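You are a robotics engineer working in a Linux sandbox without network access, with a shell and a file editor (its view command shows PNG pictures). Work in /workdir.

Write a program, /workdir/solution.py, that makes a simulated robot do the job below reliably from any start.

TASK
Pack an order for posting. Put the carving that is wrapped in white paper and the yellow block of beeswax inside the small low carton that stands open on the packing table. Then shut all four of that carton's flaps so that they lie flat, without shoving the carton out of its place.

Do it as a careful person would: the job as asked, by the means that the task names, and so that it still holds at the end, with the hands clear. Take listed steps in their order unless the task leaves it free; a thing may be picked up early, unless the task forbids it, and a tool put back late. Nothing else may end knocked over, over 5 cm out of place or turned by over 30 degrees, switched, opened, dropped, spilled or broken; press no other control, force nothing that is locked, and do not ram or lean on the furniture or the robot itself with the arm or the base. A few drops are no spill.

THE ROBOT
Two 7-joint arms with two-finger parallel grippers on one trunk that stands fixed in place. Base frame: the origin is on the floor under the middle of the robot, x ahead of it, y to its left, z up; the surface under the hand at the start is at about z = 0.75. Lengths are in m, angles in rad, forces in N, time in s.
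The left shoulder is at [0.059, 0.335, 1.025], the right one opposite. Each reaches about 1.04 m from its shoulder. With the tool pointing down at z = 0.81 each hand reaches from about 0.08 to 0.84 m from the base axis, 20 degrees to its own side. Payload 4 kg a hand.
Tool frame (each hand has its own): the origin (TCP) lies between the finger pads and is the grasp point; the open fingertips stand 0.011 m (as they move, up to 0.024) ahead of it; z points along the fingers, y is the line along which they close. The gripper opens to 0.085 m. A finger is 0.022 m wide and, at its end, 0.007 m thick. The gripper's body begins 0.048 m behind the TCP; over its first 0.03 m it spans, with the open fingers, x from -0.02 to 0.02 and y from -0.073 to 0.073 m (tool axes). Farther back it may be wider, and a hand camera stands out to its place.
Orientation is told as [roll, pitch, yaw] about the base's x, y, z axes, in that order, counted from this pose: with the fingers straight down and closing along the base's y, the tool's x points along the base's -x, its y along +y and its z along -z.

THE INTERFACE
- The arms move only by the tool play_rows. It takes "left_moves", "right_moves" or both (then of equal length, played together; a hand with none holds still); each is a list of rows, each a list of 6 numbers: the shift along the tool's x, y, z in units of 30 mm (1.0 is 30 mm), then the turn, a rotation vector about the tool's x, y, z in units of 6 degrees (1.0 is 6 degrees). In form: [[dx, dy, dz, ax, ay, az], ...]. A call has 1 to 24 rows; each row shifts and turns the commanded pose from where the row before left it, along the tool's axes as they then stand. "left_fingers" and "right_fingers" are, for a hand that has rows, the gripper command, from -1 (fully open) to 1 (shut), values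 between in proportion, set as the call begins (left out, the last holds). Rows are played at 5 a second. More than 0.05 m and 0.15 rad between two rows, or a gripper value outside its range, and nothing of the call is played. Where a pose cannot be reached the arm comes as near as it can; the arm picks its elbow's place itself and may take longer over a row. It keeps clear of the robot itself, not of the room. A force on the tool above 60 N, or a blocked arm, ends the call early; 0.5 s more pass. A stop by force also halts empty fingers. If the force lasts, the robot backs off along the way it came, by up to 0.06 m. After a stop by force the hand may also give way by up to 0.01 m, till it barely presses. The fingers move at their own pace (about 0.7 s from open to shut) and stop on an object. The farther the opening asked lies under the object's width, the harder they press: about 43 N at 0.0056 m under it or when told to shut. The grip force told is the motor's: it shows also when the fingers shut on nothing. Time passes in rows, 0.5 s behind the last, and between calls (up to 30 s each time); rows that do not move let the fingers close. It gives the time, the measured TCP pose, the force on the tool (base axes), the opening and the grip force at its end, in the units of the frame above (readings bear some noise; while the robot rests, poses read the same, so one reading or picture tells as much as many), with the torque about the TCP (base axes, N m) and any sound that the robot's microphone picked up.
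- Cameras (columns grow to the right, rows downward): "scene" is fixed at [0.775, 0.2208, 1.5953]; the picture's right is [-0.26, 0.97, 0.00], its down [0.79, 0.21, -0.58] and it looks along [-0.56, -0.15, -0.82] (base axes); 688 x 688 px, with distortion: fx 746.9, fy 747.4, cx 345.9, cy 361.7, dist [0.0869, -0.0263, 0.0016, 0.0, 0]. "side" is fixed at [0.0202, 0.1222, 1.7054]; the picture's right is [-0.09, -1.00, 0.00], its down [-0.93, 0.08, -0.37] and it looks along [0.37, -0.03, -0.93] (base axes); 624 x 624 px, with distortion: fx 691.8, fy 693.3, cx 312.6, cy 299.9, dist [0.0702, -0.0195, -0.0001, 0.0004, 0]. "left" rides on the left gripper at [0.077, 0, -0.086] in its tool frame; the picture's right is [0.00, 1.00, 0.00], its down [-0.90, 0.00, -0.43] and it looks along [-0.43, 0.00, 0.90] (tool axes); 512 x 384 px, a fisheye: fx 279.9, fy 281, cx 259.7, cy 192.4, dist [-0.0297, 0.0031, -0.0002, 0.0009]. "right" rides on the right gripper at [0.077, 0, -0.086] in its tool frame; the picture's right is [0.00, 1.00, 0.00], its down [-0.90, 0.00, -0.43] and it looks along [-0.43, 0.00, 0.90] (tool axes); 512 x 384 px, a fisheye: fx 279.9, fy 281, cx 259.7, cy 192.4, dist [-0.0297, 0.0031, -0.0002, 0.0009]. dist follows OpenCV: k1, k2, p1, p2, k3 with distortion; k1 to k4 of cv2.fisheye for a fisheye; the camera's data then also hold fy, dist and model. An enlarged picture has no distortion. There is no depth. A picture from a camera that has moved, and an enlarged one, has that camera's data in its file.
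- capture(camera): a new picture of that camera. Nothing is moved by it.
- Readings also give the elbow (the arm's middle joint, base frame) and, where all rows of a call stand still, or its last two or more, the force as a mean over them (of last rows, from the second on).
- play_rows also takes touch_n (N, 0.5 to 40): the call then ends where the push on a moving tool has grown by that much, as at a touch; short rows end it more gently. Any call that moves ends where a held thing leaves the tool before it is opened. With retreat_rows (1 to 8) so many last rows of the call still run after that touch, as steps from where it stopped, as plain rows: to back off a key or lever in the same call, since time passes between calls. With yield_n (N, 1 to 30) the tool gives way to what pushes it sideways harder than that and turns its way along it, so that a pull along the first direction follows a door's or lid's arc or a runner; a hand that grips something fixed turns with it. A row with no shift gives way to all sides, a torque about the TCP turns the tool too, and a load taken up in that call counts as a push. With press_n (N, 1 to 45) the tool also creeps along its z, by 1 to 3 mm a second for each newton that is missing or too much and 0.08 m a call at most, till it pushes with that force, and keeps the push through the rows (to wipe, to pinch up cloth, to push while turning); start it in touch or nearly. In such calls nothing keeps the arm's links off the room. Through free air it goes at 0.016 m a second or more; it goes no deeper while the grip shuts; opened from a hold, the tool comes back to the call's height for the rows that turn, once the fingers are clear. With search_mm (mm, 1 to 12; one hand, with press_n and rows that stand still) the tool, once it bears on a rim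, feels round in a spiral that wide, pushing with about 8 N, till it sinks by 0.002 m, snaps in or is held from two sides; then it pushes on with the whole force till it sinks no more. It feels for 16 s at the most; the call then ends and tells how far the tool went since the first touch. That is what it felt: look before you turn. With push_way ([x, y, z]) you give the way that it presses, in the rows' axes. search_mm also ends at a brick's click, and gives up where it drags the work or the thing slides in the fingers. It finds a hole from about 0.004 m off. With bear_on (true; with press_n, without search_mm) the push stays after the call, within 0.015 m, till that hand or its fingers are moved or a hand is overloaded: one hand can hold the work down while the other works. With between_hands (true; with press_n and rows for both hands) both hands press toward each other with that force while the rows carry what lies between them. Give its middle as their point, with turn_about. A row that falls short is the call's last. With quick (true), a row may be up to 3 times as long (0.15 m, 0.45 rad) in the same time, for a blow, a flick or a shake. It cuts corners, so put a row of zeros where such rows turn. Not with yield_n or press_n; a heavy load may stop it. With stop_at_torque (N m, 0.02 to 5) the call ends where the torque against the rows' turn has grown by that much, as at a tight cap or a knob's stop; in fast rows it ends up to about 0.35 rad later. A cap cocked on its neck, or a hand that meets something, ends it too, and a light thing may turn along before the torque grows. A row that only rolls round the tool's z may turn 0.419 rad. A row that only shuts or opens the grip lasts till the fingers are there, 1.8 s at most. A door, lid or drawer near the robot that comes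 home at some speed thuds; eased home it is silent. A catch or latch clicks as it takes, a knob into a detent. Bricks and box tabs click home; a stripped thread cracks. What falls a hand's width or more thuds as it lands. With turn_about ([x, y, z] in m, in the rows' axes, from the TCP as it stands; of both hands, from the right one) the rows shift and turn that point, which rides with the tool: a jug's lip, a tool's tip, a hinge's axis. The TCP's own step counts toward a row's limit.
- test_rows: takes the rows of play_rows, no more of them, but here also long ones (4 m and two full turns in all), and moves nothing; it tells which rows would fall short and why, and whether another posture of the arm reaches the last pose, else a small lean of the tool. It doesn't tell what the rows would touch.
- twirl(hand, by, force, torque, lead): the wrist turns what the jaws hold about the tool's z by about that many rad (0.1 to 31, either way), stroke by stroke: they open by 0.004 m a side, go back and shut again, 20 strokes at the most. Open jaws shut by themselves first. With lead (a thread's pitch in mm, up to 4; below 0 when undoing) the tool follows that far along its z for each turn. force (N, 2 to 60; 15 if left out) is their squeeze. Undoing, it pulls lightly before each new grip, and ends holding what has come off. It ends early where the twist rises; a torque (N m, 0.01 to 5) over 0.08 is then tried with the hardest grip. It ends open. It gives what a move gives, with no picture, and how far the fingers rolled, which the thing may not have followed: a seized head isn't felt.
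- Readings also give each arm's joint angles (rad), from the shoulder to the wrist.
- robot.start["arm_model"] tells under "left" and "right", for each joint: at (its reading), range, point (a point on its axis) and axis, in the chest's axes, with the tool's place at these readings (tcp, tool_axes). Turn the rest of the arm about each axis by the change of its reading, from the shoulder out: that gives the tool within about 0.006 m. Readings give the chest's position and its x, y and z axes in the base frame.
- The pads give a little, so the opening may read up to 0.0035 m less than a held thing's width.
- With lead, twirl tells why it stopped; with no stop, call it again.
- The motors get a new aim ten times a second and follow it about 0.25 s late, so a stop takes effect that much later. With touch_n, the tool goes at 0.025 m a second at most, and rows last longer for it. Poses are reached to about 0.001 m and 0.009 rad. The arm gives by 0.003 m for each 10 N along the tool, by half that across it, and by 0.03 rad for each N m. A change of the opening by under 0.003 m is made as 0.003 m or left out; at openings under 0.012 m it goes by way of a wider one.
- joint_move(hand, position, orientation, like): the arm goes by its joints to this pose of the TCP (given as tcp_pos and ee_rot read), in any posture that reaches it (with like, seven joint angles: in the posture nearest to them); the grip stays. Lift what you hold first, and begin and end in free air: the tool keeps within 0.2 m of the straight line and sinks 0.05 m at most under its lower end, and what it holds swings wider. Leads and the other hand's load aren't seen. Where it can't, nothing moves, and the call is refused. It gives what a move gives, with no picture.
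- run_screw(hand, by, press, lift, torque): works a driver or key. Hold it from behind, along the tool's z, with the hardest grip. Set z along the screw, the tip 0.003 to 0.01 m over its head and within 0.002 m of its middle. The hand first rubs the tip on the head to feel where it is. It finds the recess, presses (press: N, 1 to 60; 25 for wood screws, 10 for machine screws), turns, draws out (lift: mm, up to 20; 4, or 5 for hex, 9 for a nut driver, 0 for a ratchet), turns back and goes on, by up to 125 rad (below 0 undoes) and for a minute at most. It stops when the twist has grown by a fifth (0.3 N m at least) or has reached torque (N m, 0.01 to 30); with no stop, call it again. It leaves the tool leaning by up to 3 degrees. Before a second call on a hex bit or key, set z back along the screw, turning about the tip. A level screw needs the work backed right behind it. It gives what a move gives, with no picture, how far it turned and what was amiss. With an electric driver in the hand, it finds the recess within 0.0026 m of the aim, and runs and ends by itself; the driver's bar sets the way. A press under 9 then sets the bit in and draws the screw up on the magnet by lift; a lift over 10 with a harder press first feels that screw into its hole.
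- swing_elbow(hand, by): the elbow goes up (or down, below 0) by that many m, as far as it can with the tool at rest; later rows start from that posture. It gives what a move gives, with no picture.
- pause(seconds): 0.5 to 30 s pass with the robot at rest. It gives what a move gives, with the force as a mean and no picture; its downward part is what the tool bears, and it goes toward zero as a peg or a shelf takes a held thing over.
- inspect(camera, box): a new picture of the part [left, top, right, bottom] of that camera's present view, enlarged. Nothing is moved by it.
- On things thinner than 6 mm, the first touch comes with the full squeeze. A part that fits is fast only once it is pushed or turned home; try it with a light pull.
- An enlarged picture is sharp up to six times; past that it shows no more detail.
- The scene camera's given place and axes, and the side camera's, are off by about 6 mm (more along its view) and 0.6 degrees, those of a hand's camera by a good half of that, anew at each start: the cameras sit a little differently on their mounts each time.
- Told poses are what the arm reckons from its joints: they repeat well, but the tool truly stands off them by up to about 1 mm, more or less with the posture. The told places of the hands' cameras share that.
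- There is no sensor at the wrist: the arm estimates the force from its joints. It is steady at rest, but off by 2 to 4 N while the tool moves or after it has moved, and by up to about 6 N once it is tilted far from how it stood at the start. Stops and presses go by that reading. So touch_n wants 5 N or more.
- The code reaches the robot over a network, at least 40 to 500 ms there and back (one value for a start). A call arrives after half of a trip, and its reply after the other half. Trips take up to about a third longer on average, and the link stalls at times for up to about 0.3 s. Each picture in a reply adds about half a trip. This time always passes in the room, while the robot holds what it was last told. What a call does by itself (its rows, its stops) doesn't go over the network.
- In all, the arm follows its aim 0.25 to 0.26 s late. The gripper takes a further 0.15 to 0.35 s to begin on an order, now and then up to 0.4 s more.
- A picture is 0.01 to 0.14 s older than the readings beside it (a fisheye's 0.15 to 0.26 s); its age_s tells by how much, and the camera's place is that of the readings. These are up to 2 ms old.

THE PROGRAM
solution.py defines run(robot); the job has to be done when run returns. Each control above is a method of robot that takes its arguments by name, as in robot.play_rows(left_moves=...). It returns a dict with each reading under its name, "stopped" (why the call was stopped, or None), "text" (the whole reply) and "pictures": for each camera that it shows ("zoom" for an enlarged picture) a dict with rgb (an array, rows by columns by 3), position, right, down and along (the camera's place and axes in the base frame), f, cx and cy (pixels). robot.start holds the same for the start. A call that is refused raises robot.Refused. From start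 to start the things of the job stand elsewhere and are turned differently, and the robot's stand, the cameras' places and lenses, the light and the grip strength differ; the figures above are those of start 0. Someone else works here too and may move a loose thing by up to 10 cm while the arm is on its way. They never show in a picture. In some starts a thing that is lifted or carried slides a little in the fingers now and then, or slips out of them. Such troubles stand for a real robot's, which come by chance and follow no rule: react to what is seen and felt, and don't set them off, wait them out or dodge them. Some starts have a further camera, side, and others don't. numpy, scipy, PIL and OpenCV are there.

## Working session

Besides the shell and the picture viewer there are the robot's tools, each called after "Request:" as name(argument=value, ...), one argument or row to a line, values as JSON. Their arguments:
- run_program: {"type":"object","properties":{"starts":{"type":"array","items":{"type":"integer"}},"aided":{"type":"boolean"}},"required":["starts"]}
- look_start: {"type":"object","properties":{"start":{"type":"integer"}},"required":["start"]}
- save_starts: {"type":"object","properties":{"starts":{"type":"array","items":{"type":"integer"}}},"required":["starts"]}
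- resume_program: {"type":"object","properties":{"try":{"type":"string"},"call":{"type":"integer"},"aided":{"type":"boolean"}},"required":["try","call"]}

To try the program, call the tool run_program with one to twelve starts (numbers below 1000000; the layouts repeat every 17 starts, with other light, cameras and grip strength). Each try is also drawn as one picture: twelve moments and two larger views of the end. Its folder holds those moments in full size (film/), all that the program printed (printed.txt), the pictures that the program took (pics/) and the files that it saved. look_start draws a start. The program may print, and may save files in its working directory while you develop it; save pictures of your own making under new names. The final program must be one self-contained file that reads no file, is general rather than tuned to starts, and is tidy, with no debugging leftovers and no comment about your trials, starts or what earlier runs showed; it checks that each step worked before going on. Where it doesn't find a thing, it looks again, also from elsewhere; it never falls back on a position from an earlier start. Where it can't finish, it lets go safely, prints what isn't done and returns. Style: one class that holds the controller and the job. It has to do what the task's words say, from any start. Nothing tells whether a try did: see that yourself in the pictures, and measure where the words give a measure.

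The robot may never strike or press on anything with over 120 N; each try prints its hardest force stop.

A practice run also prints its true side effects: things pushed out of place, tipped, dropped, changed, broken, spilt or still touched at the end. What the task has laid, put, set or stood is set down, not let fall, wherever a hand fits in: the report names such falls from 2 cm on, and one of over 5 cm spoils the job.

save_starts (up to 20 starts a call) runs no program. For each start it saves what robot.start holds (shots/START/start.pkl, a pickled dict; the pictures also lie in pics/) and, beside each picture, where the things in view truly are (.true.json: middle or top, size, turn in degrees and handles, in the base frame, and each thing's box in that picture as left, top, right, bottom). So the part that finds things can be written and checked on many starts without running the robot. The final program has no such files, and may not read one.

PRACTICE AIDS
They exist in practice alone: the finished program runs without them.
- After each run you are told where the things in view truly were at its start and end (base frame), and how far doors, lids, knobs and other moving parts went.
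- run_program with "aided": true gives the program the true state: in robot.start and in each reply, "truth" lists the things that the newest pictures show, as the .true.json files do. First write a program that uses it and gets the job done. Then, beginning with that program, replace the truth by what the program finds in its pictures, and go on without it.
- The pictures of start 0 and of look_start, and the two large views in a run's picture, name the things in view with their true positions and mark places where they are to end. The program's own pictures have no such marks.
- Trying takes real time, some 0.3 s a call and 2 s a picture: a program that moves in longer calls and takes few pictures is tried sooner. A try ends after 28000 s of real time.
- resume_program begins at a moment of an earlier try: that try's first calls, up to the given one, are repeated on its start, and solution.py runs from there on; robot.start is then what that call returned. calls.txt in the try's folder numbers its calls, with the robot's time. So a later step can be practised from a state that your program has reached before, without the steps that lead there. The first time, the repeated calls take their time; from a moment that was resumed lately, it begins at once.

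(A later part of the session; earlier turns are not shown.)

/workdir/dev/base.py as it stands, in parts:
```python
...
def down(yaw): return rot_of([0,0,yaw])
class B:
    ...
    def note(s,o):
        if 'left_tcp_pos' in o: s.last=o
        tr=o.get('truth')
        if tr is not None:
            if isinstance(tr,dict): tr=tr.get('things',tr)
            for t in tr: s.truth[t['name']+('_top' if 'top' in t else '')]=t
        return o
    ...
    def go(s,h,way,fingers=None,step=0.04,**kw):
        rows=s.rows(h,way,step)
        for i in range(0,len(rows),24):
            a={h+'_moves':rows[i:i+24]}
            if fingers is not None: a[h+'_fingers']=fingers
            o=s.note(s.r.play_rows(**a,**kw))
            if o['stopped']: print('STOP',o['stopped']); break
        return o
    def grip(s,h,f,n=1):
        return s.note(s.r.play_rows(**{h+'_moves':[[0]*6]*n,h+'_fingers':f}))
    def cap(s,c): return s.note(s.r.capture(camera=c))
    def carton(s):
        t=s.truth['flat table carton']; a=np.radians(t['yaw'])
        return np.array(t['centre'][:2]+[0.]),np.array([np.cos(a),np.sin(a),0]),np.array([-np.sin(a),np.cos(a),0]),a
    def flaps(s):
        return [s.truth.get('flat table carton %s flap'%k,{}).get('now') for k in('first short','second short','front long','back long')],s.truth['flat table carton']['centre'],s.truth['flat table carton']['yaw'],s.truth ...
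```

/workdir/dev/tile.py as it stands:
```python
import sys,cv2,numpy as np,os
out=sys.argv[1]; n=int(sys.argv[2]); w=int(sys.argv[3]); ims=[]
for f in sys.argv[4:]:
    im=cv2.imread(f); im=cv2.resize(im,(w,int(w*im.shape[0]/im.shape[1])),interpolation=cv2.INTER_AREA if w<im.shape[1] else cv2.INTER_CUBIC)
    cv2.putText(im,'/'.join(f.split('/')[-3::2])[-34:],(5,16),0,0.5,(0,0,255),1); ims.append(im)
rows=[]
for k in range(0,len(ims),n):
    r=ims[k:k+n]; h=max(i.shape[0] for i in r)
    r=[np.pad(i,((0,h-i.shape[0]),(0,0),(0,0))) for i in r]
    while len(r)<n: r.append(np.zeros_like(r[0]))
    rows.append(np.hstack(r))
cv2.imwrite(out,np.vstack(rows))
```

View /workdir/dev/t.png

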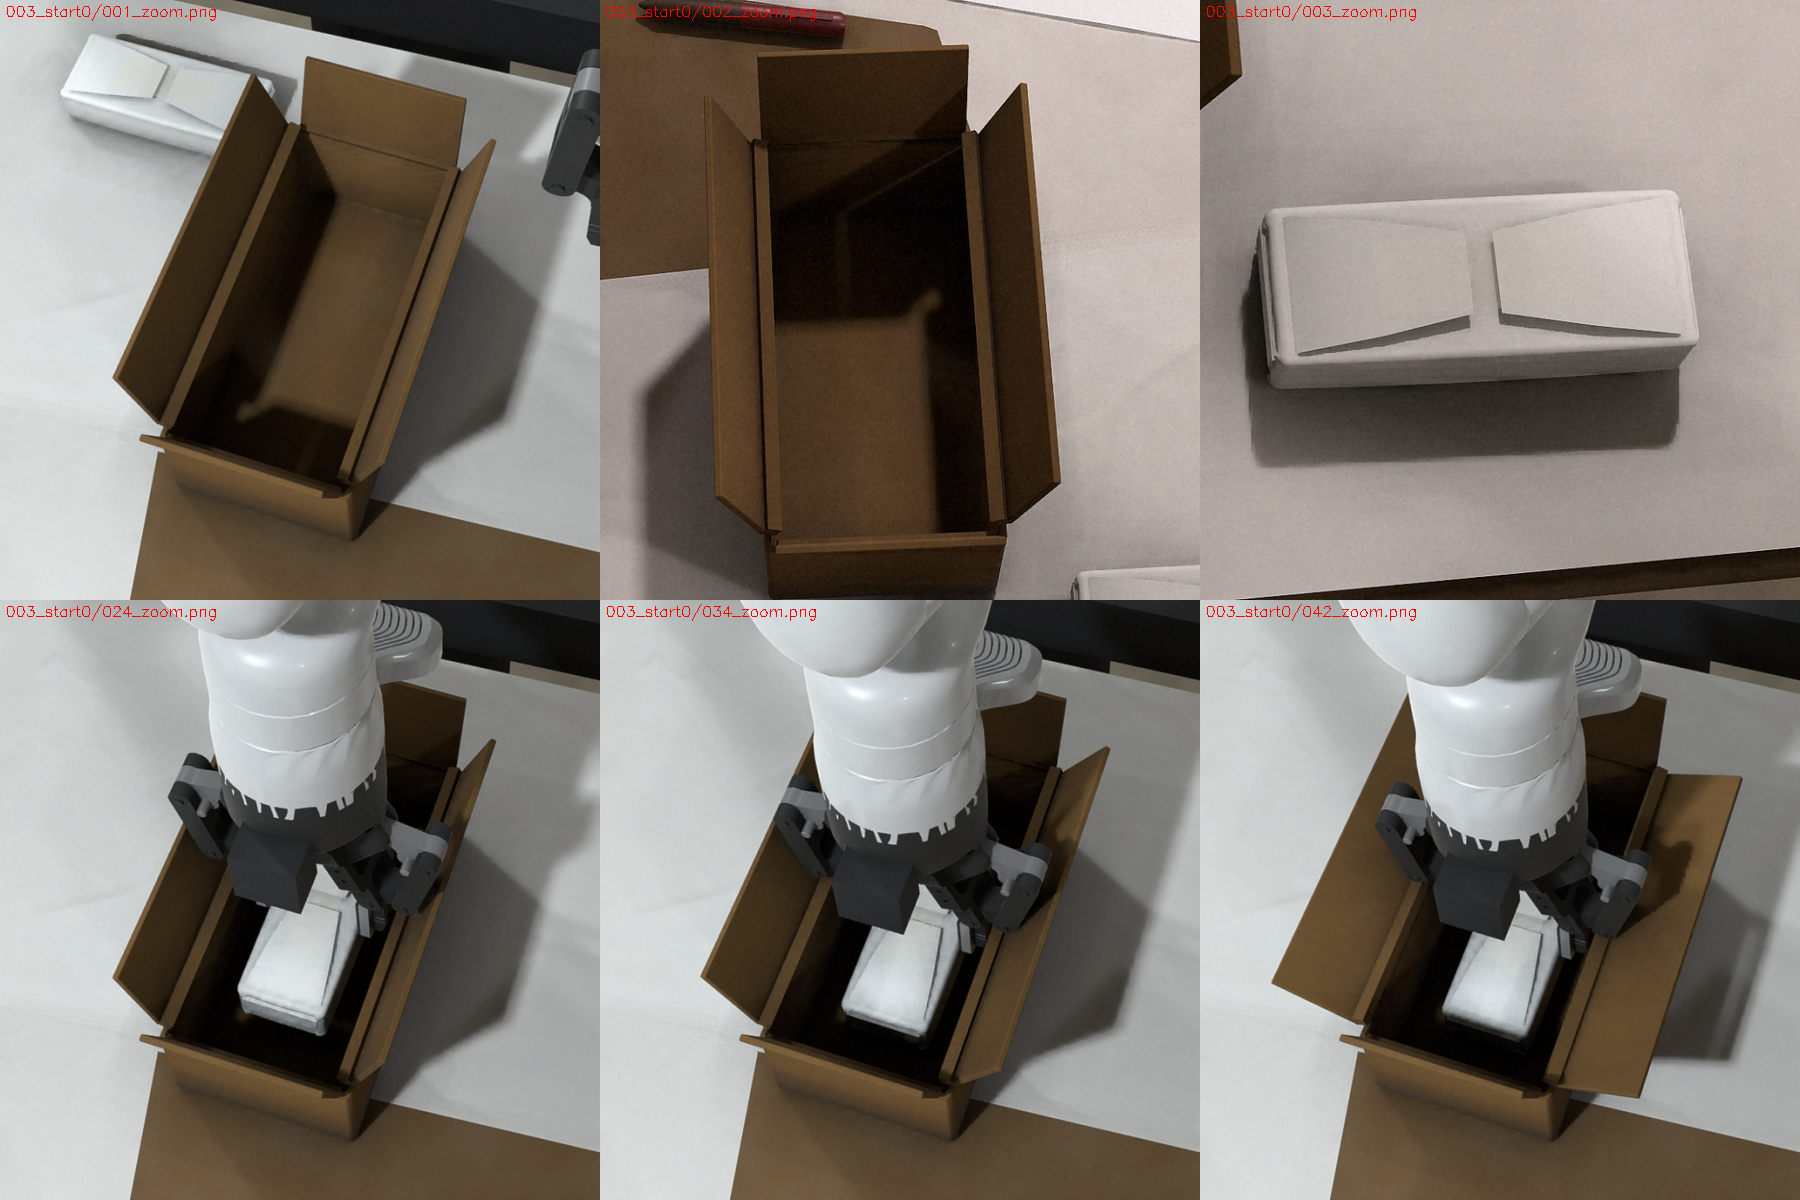

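View /workdir/dev/t2.png

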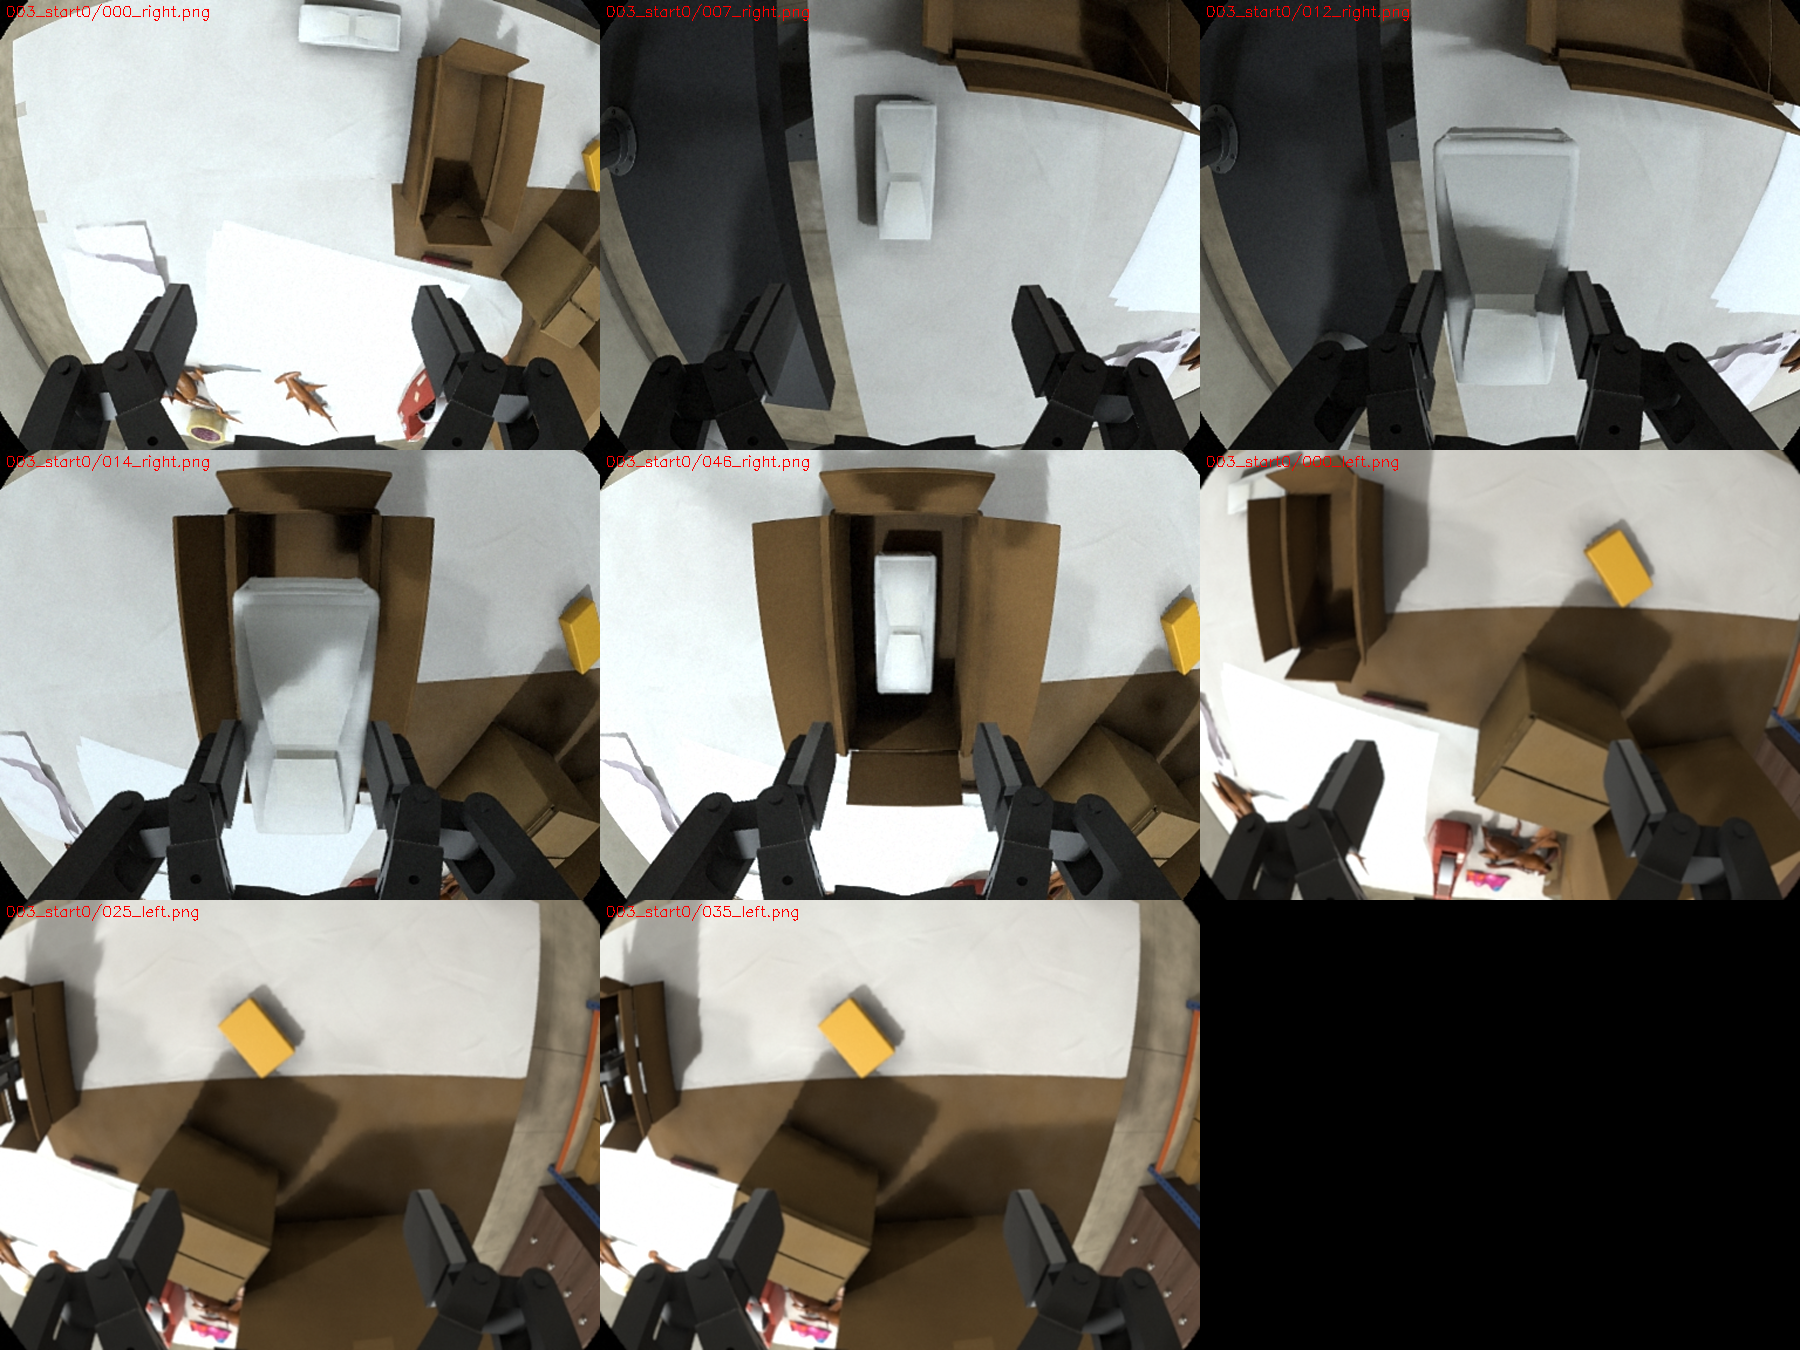

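```bash
cd /workdir; cat > solution.py <<'E'
exec(open('/workdir/dev/base.py').read())
def near(y,mid,per=np.pi): return y+per*np.round((mid-y)/per)
def run(robot):
    b=B(robot)
    c,u,v,a=b.carton(); Z=np.array([0,0,1.])
    def rep(tag,h,cam='scene'):
        b.cap(cam); o=b.last
        print(tag,o[h+'_tcp_pos'],o[h+'_force'],b.flaps(),[ (b.truth[k]['centre'],b.truth[k]['yaw'],b.truth[k]['tilt']) for k in('beeswax block','carving wrapped in paper')])
    b.go('right',[([0.42,-0.35,1.08],None)])
    t=b.truth['beeswax block']; p=np.array(t['centre'][:2]+[0]); ya=near(np.radians(t['yaw']),1.5)
    h='left'; R=down(ya)
    b.go(h,[(p+0.95*Z,R)],fingers=-1)
    b.cap(h)
    b.go(h,[(p+0.786*Z,R)])
    o=b.grip(h,1); print(o[h+'_width'],o[h+'_gripper_force'])
    o=b.go(h,[(p+0.95*Z,R)]); print(o[h+'_force'])
    b.cap(h)
    R=down(near(a+np.pi/2,1.5))
    q=c+0.028*u
    b.go(h,[(q+0.95*Z,R)])
    b.cap(h)
    for z in [0.86,0.82,0.80,0.79]:
        o=b.go(h,[(q+z*Z,R)],step=0.01,touch_n=6); rep(z,h,h)
    o=b.grip(h,-0.32); rep('open',h)
    b.go(h,[(q+0.83*Z,R)])
    b.go(h,[(c-0.012*u+0.83*Z,R)],fingers=1); b.grip(h,1)
    b.go(h,[(c-0.012*u+0.792*Z,R)],step=0.01,touch_n=6); rep('down',h,h)
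    for s in (0.005,0.015,0.025,0.031):
        b.go(h,[(c+s*u+0.792*Z,R)],step=0.005); rep(s,h,h)
    b.go(h,[(c+0.02*u+0.792*Z,R),(c+0.02*u+0.98*Z,R)]); rep('up',h,h)
    b.go(h,[([0.42,0.4,1.05],R)])
    t=b.truth['carving wrapped in paper']; p=np.array(t['centre'][:2]+[0]); ya=near(np.radians(t['yaw']),-1.5)
    h='right'; R=down(ya)
    b.go(h,[(p+0.95*Z,R)],fingers=-1)
    b.go(h,[(p+0.796*Z,R)])
    o=b.grip(h,1); print(o['right_width'],o['right_gripper_force'])
    o=b.go(h,[(p+0.95*Z,R)]); print(o['right_force'])
    c,u,v,a=b.carton()
    R=down(near(a,-1.3)); q=c-0.025*u
    b.go(h,[(q+0.95*Z,R)])
    for z in [0.86,0.82,0.812,0.808]:
        o=b.go(h,[(q+z*Z,R)],step=0.01,touch_n=6); rep(z,h,h)
    o=b.grip(h,-0.3); rep('open',h,h)
    b.go(h,[(c+0.98*Z,R)]); rep('up',h,h)
    b.grip(h,1)
    for d,half,hz in ((u,0.095,0.818),(-u,0.095,0.818),(v,0.05,0.823),(-v,0.05,0.823)):
        R=down(near(np.arctan2(d[1],d[0])+np.pi/2,-1.3))
        def at(s,z): return (c+(half+s)*d+(hz+z+0.024)*Z,R)
        b.go(h,[(c+0.98*Z,R),at(0.06,0.1),at(0.06,0.02)])
        b.go(h,[at(0.035,0.025),at(0.015,0.035),at(-0.005,0.035),at(-0.02,0.028),at(-0.03,0.015),at(-0.03,0.002)],step=0.008); rep('flap',h)
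        b.go(h,[at(-0.03,0.12)])
    b.go(h,[(c+0.98*Z,R)]); rep('end',h,h)
E
```

```text
(no output)
```

Request:
run_program(
  starts=[0],
  aided=true,
)

```text
start 0: the program ran to its end; ended at 105 s after 71 calls; force stops 0; side effects: none; picture: runs/004_start0/film.png
truly, at the start (base frame, m): carving wrapped in paper middle [0.299, -0.065, 0.766], turned 88.0 degrees; flat table carton top [0.425, 0.07, 0.753], turned -3.0 degrees; beeswax block middle [0.438, 0.402, 0.762], turned 38.0 degrees; flat table carton first short flap middle [0.322, 0.075, 0.841], turned to 110.0 degrees (shut 0.0, open 110.0); flat table carton second short flap middle [0.528, 0.065, 0.841], turned to 110.0 degrees (shut 0.0, open 110.0); flat table carton front long flap middle [0.422, 0.012, 0.846], turned to 110.0 degrees (shut 0.0, open 110.0); flat table carton back long flap middle [0.428, 0.128, 0.846], turned to 110.0 degrees (shut 0.0, open 110.0); tall table carton first short flap middle [0.62, 0.287, 0.894], turned to -0.0 degrees (shut 0.0, open 110.0); tall table carton back long flap middle [0.613, 0.341, 0.899], turned to -0.0 degrees (shut 0.0, open 110.0); tall table carton front long flap middle [0.669, 0.311, 0.899], turned to -0.0 degrees (shut 0.0, open 110.0); tall table carton second short flap middle [0.662, 0.365, 0.894], turned to -0.0 degrees (shut 0.0, open 110.0); tall table carton middle [0.641, 0.326, 0.821], turned 61.0 degrees; flat table carton middle [0.425, 0.07, 0.783], turned -3.0 degrees; dark red pen middle [0.627, 0.113, 0.757], turned 78.0 degrees
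truly, at the end (base frame, m): carving wrapped in paper middle [0.401, 0.072, 0.77], turned 177.0 degrees; flat table carton top [0.427, 0.071, 0.753], turned -3.0 degrees; beeswax block middle [0.493, 0.067, 0.766], turned 86.0 degrees; flat table carton first short flap middle [0.356, 0.074, 0.818], turned to -0.0 degrees (shut 0.0, open 110.0); flat table carton second short flap middle [0.498, 0.067, 0.818], turned to -0.0 degrees (shut 0.0, open 110.0); flat table carton front long flap middle [0.426, 0.045, 0.823], turned to 0.7 degrees (shut 0.0, open 110.0); flat table carton back long flap middle [0.428, 0.097, 0.823], turned to -0.0 degrees (shut 0.0, open 110.0); flat table carton middle [0.427, 0.071, 0.783], turned -3.0 degrees; tall table carton back long flap middle [0.613, 0.341, 0.899], turned to -0.0 degrees (shut 0.0, open 110.0); tall table carton first short flap middle [0.62, 0.287, 0.894], turned to -0.0 degrees (shut 0.0, open 110.0); tall table carton second short flap middle [0.662, 0.365, 0.894], turned to -0.0 degrees (shut 0.0, open 110.0); dark red pen middle [0.627, 0.113, 0.757], turned 78.0 degrees; tall table carton front long flap middle [0.669, 0.311, 0.899], turned to -0.0 degrees (shut 0.0, open 110.0); tall table carton middle [0.641, 0.326, 0.821], turned 61.0 degrees; white wrapping sheet middle [0.747, -0.069, 0.751], its own corners [[0.817, -0.309, 0.751], [0.936, 0.094, 0.751], [0.677, 0.171, 0.752], [0.558, -0.232, 0.75]], 100% lying open; white wrapping sheet middle [0.756, -0.078, 0.751], its own corners [[0.836, -0.314, 0.751], [0.938, 0.093, 0.751], [0.676, 0.158, 0.751], [0.574, -0.249, 0.75]], 100% lying open
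truly, parts that move: flat table carton first short flap turns from 0 (shut) to 110 (open) degrees: 110 at the start, -0 to 110.1 on the way, -0 at the end; flat table carton second short flap turns from 0 (shut) to 110 (open) degrees: 110 at the start, -0 to 110 on the way, -0 at the end; flat table carton front long flap turns from 0 (shut) to 110 (open) degrees: 110 at the start, 0.7 to 135.5 on the way, 0.7 at the end; flat table carton back long flap turns from 0 (shut) to 110 (open) degrees: 110 at the start, -0 to 132.2 on the way, -0 at the end; tall table carton first short flap turns from 0 (shut) to 110 (open) degrees: -0 at the start, -0 to -0 on the way, -0 at the end; tall table carton back long flap turns from 0 (shut) to 110 (open) degrees: -0 at the start, -0 to -0 on the way, -0 at the end; tall table carton front long flap turns from 0 (shut) to 110 (open) degrees: -0 at the start, -0 to -0 on the way, -0 at the end; tall table carton second short flap turns from 0 (shut) to 110 (open) degrees: -0 at the start, -0 to -0 on the way, -0 at the end
7, 0.7928] [0.7, -0.4, 0.0] ([110.0, 110.0, 110.0, 110.0], [0.425, 0.07, 0.783], -3.0, 0) [([0.486, 0.067, 0.766], 86.0, 0), ([0.299, -0.065, 0.766], 88.0, 0)]
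0.031 [0.4565, 0.0692, 0.7915] [-0.2, -1.0, -0.8] ([110.0, 110.0, 110.0, 110.0], [0.427, 0.07, 0.783], -3.0, 0) [([0.493, 0.067, 0.766], 86.0, 0), ([0.299, -0.065, 0.766], 88.0, 0)]
up [0.444, 0.0694, 0.9808] [1.4, -1.3, -0.6] ([110.0, 110.0, 110.0, 110.0], [0.427, 0.07, 0.783], -3.0, 0) [([0.493, 0.067, 0.766], 86.0, 0), ([0.299, -0.065, 0.766], 88.0, 0)]
0.0502 42.3
[-0.9, -0.5, -1.3]
0.86 [0.402, 0.0715, 0.8598] [0.1, 0.0, 1.0] ([110.0, 110.0, 110.0, 110.0], [0.427, 0.07, 0.783], -3.0, 0) [([0.493, 0.067, 0.766], 86.0, 0), ([0.401, 0.071, 0.829], 177.0, 0)]
0.82 [0.4021, 0.0718, 0.8201] [0.0, 1.3, -1.0] ([110.0, 110.0, 110.0, 110.0], [0.427, 0.07, 0.783], -3.0, 0) [([0.493, 0.067, 0.766], 86.0, 0), ([0.401, 0.072, 0.789], 177.0, 0)]
0.812 [0.4017, 0.0705, 0.8122] [-0.4, 1.1, -1.8] ([110.0, 110.0, 118.8, 112.7], [0.427, 0.07, 0.783], -3.0, 0) [([0.493, 0.067, 0.766], 86.0, 0), ([0.401, 0.07, 0.781], 176.0, 0)]
0.808 [0.4019, 0.0713, 0.8079] [-0.8, 1.9, -2.0] ([110.0, 110.0, 126.9, 123.4], [0.427, 0.07, 0.783], -3.0, 0) [([0.493, 0.067, 0.766], 86.0, 0), ([0.401, 0.071, 0.777], 177.0, 0)]
open [0.402, 0.0711, 0.8081] [-0.7, 1.7, -1.5] ([110.0, 110.0, 135.3, 132.1], [0.427, 0.07, 0.783], -3.0, 0) [([0.493, 0.067, 0.766], 86.0, 0), ([0.401, 0.071, 0.77], 177.0, 0)]
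up [0.4277, 0.0701, 0.9807] [-1.9, 1.0, -1.4] ([110.0, 110.0, 135.3, 132.1], [0.427, 0.07, 0.783], -3.0, 0) [([0.493, 0.067, 0.766], 86.0, 0), ([0.401, 0.071, 0.77], 177.0, 0)]
flap [0.4919, 0.0667, 0.8445] [-0.7, -0.5, -0.9] ([110.1, -0.0, 135.4, 132.2], [0.427, 0.07, 0.783], -3.0, 0) [([0.493, 0.067, 0.766], 86.0, 0), ([0.401, 0.071, 0.77], 177.0, 0)]
flap [0.362, 0.0731, 0.8442] [1.2, 0.1, -0.5] ([-0.0, -0.0, 135.4, 132.2], [0.427, 0.07, 0.783], -3.0, 0) [([0.493, 0.067, 0.766], 86.0, 0), ([0.401, 0.071, 0.77], 177.0, 0)]
flap [0.4283, 0.0892, 0.8491] [-0.8, -0.3, -0.3] ([-0.0, -0.0, 135.5, -0.0], [0.427, 0.07, 0.783], -3.0, 0) [([0.493, 0.067, 0.766], 86.0, 0), ([0.401, 0.071, 0.77], 177.0, 0)]
flap [0.4271, 0.0503, 0.8497] [0.7, 1.3, -1.8] ([-0.0, -0.0, 0.7, -0.0], [0.427, 0.071, 0.783], -3.0, 0) [([0.493, 0.067, 0.766], 86.0, 0), ([0.401, 0.072, 0.77], 177.0, 0)]
end [0.4268, 0.0695, 0.9791] [0.1, 1.4, -0.9] ([-0.0, -0.0, 0.7, -0.0], [0.427, 0.071, 0.783], -3.0, 0) [([0.493, 0.067, 0.766], 86.0, 0), ([0.401, 0.072, 0.77], 177.0, 0)]
```

```bash
cd /workdir; head -14 runs/004_start0/printed.txt; python3 dev/tile.py dev/t2.png 4 480 runs/004_start0/pics/0*_left.png runs/004_start0/pics/0*_right.png
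```

```text
0.0502 42.5
[1.3, -0.7, -1.9]
0.86 [0.4534, 0.0685, 0.8602] [1.4, -0.4, -0.3] ([110.0, 110.0, 110.0, 110.0], [0.425, 0.07, 0.783], -3.0, 0) [([0.453, 0.068, 0.837], 87.0, 0), ([0.299, -0.065, 0.766], 88.0, 0)]
0.82 [0.4528, 0.0679, 0.8198] [1.9, -1.7, -1.0] ([110.0, 110.0, 110.0, 110.0], [0.425, 0.07, 0.783], -3.0, 0) [([0.453, 0.067, 0.797], 87.0, 0), ([0.299, -0.065, 0.766], 88.0, 0)]
0.8 [0.4535, 0.0683, 0.8004] [0.5, 0.1, -0.9] ([110.0, 110.0, 110.0, 110.0], [0.425, 0.07, 0.783], -3.0, 0) [([0.453, 0.068, 0.777], 87.0, 0), ([0.299, -0.065, 0.766], 88.0, 0)]
0.79 [0.452, 0.0697, 0.7904] [0.2, -0.7, -0.7] ([110.0, 110.0, 110.0, 110.0], [0.425, 0.07, 0.783], -3.0, 0) [([0.452, 0.069, 0.767], 87.0, 1), ([0.299, -0.065, 0.766], 88.0, 0)]
open [0.4524, 0.0693, 0.7909] [2.4, -1.8, 0.9] ([110.0, 110.0, 110.0, 110.0], [0.425, 0.07, 0.783], -3.0, 0) [([0.452, 0.068, 0.766], 87.0, 0), ([0.299, -0.065, 0.766], 88.0, 0)]
down [0.413, 0.0703, 0.7919] [2.4, -1.5, 0.8] ([110.0, 110.0, 110.0, 110.0], [0.425, 0.07, 0.783], -3.0, 0) [([0.452, 0.068, 0.766], 87.0, 0), ([0.299, -0.065, 0.766], 88.0, 0)]
0.005 [0.4299, 0.0703, 0.792] [0.0, -0.9, -0.6] ([110.0, 110.0, 110.0, 110.0], [0.425, 0.07, 0.783], -3.0, 0) [([0.467, 0.068, 0.766], 86.0, 0), ([0.299, -0.065, 0.766], 88.0, 0)]
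0.015 [0.4401, 0.0685, 0.792] [-0.1, -0.7, -0.2] ([110.0, 110.0, 110.0, 110.0], [0.425, 0.07, 0.783], -3.0, 0) [([0.477, 0.067, 0.766], 86.0, 0), ([0.299, -0.065, 0.766], 88.0, 0)]
0.025 [0.4493, 0.0687, 0.7928] [0.7, -0.4, 0.0] ([110.0, 110.0, 110.0, 110.0], [0.425, 0.07, 0.783], -3.0, 0) [([0.486, 0.067, 0.766], 86.0, 0), ([0.299, -0.065, 0.766], 88.0, 0)]
0.031 [0.4565, 0.0692, 0.7915] [-0.2, -1.0, -0.8] ([110.0, 110.0, 110.0, 110.0], [0.427, 0.07, 0.783], -3.0, 0) [([0.493, 0.067, 0.766], 86.0, 0), ([0.299, -0.065, 0.766], 88.0, 0)]
up [0.444, 0.0694, 0.9808] [1.4, -1.3, -0.6] ([110.0, 110.0, 110.0, 110.0], [0.427, 0.07, 0.783], -3.0, 0) [([0.493, 0.067, 0.766], 86.0, 0), ([0.299, -0.065, 0.766], 88.0, 0)]
0.0502 42.3
```

View /workdir/dev/t2.png

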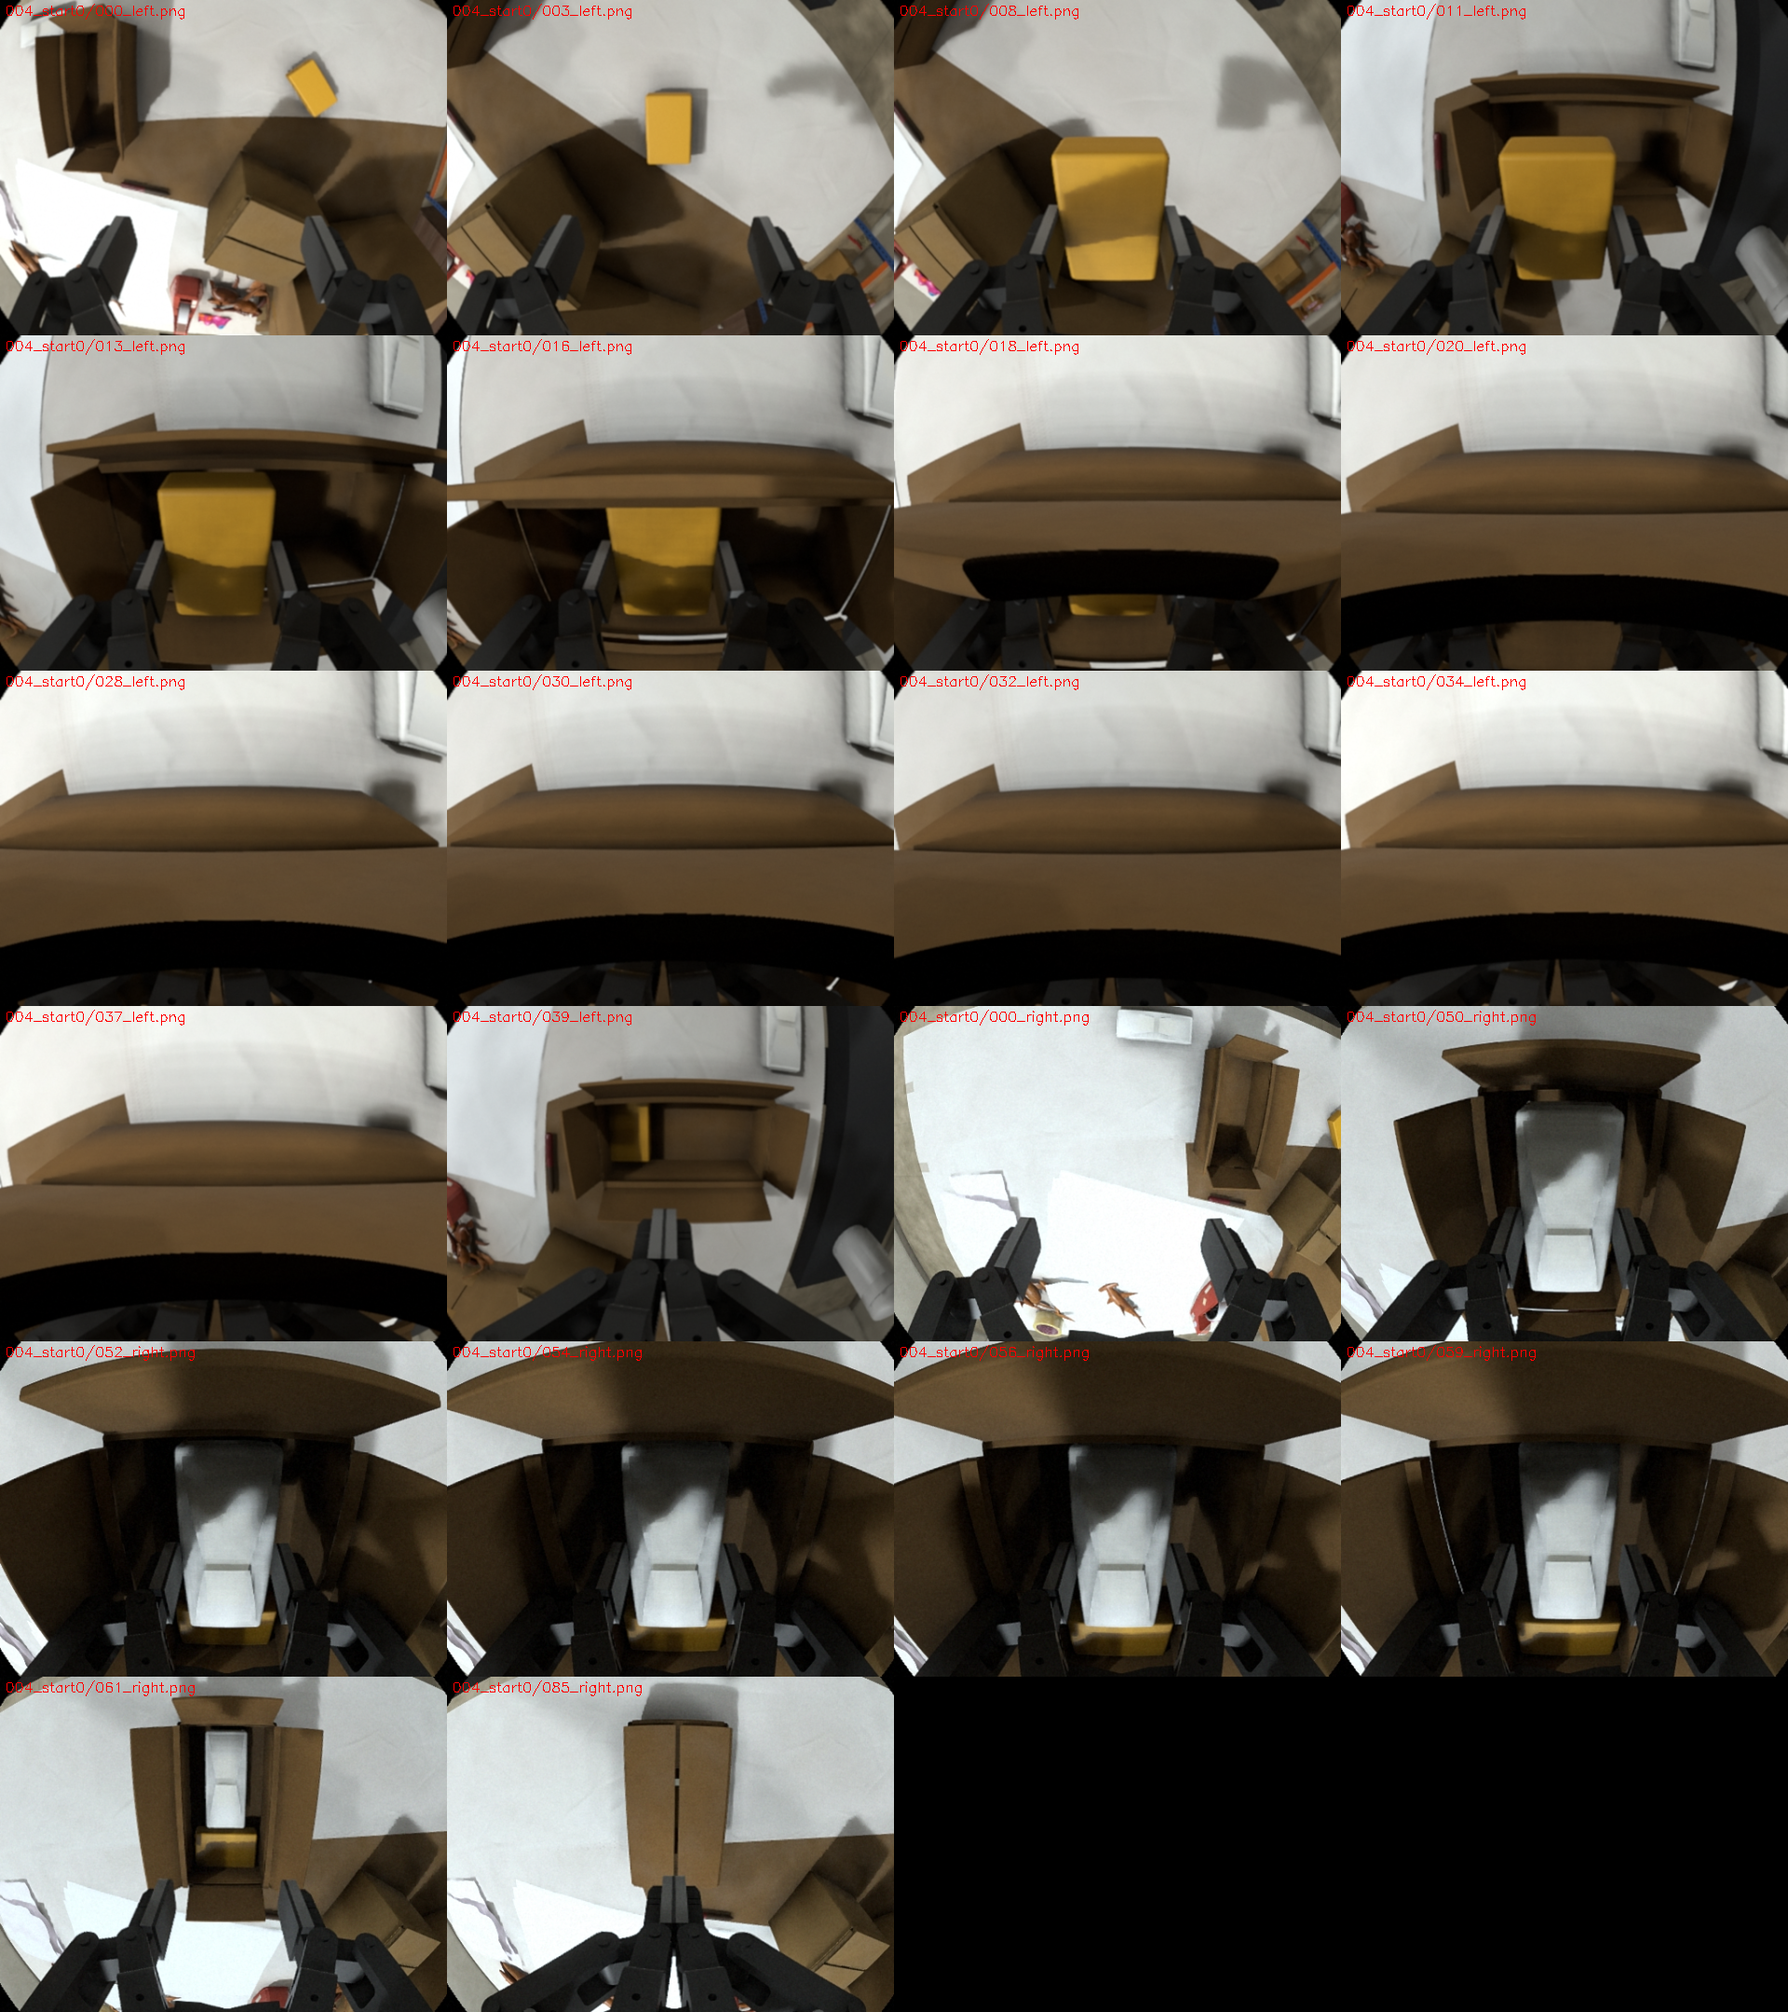

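```bash
cd /workdir; python3 dev/tile.py dev/t2.png 5 384 $(for i in $(seq 1 16); do echo shots/$i/pics/000_right.png; done) $(for i in 3 7 11 13; do echo shots/$i/pics/000_left.png; done)
```

```text
(no output)
```

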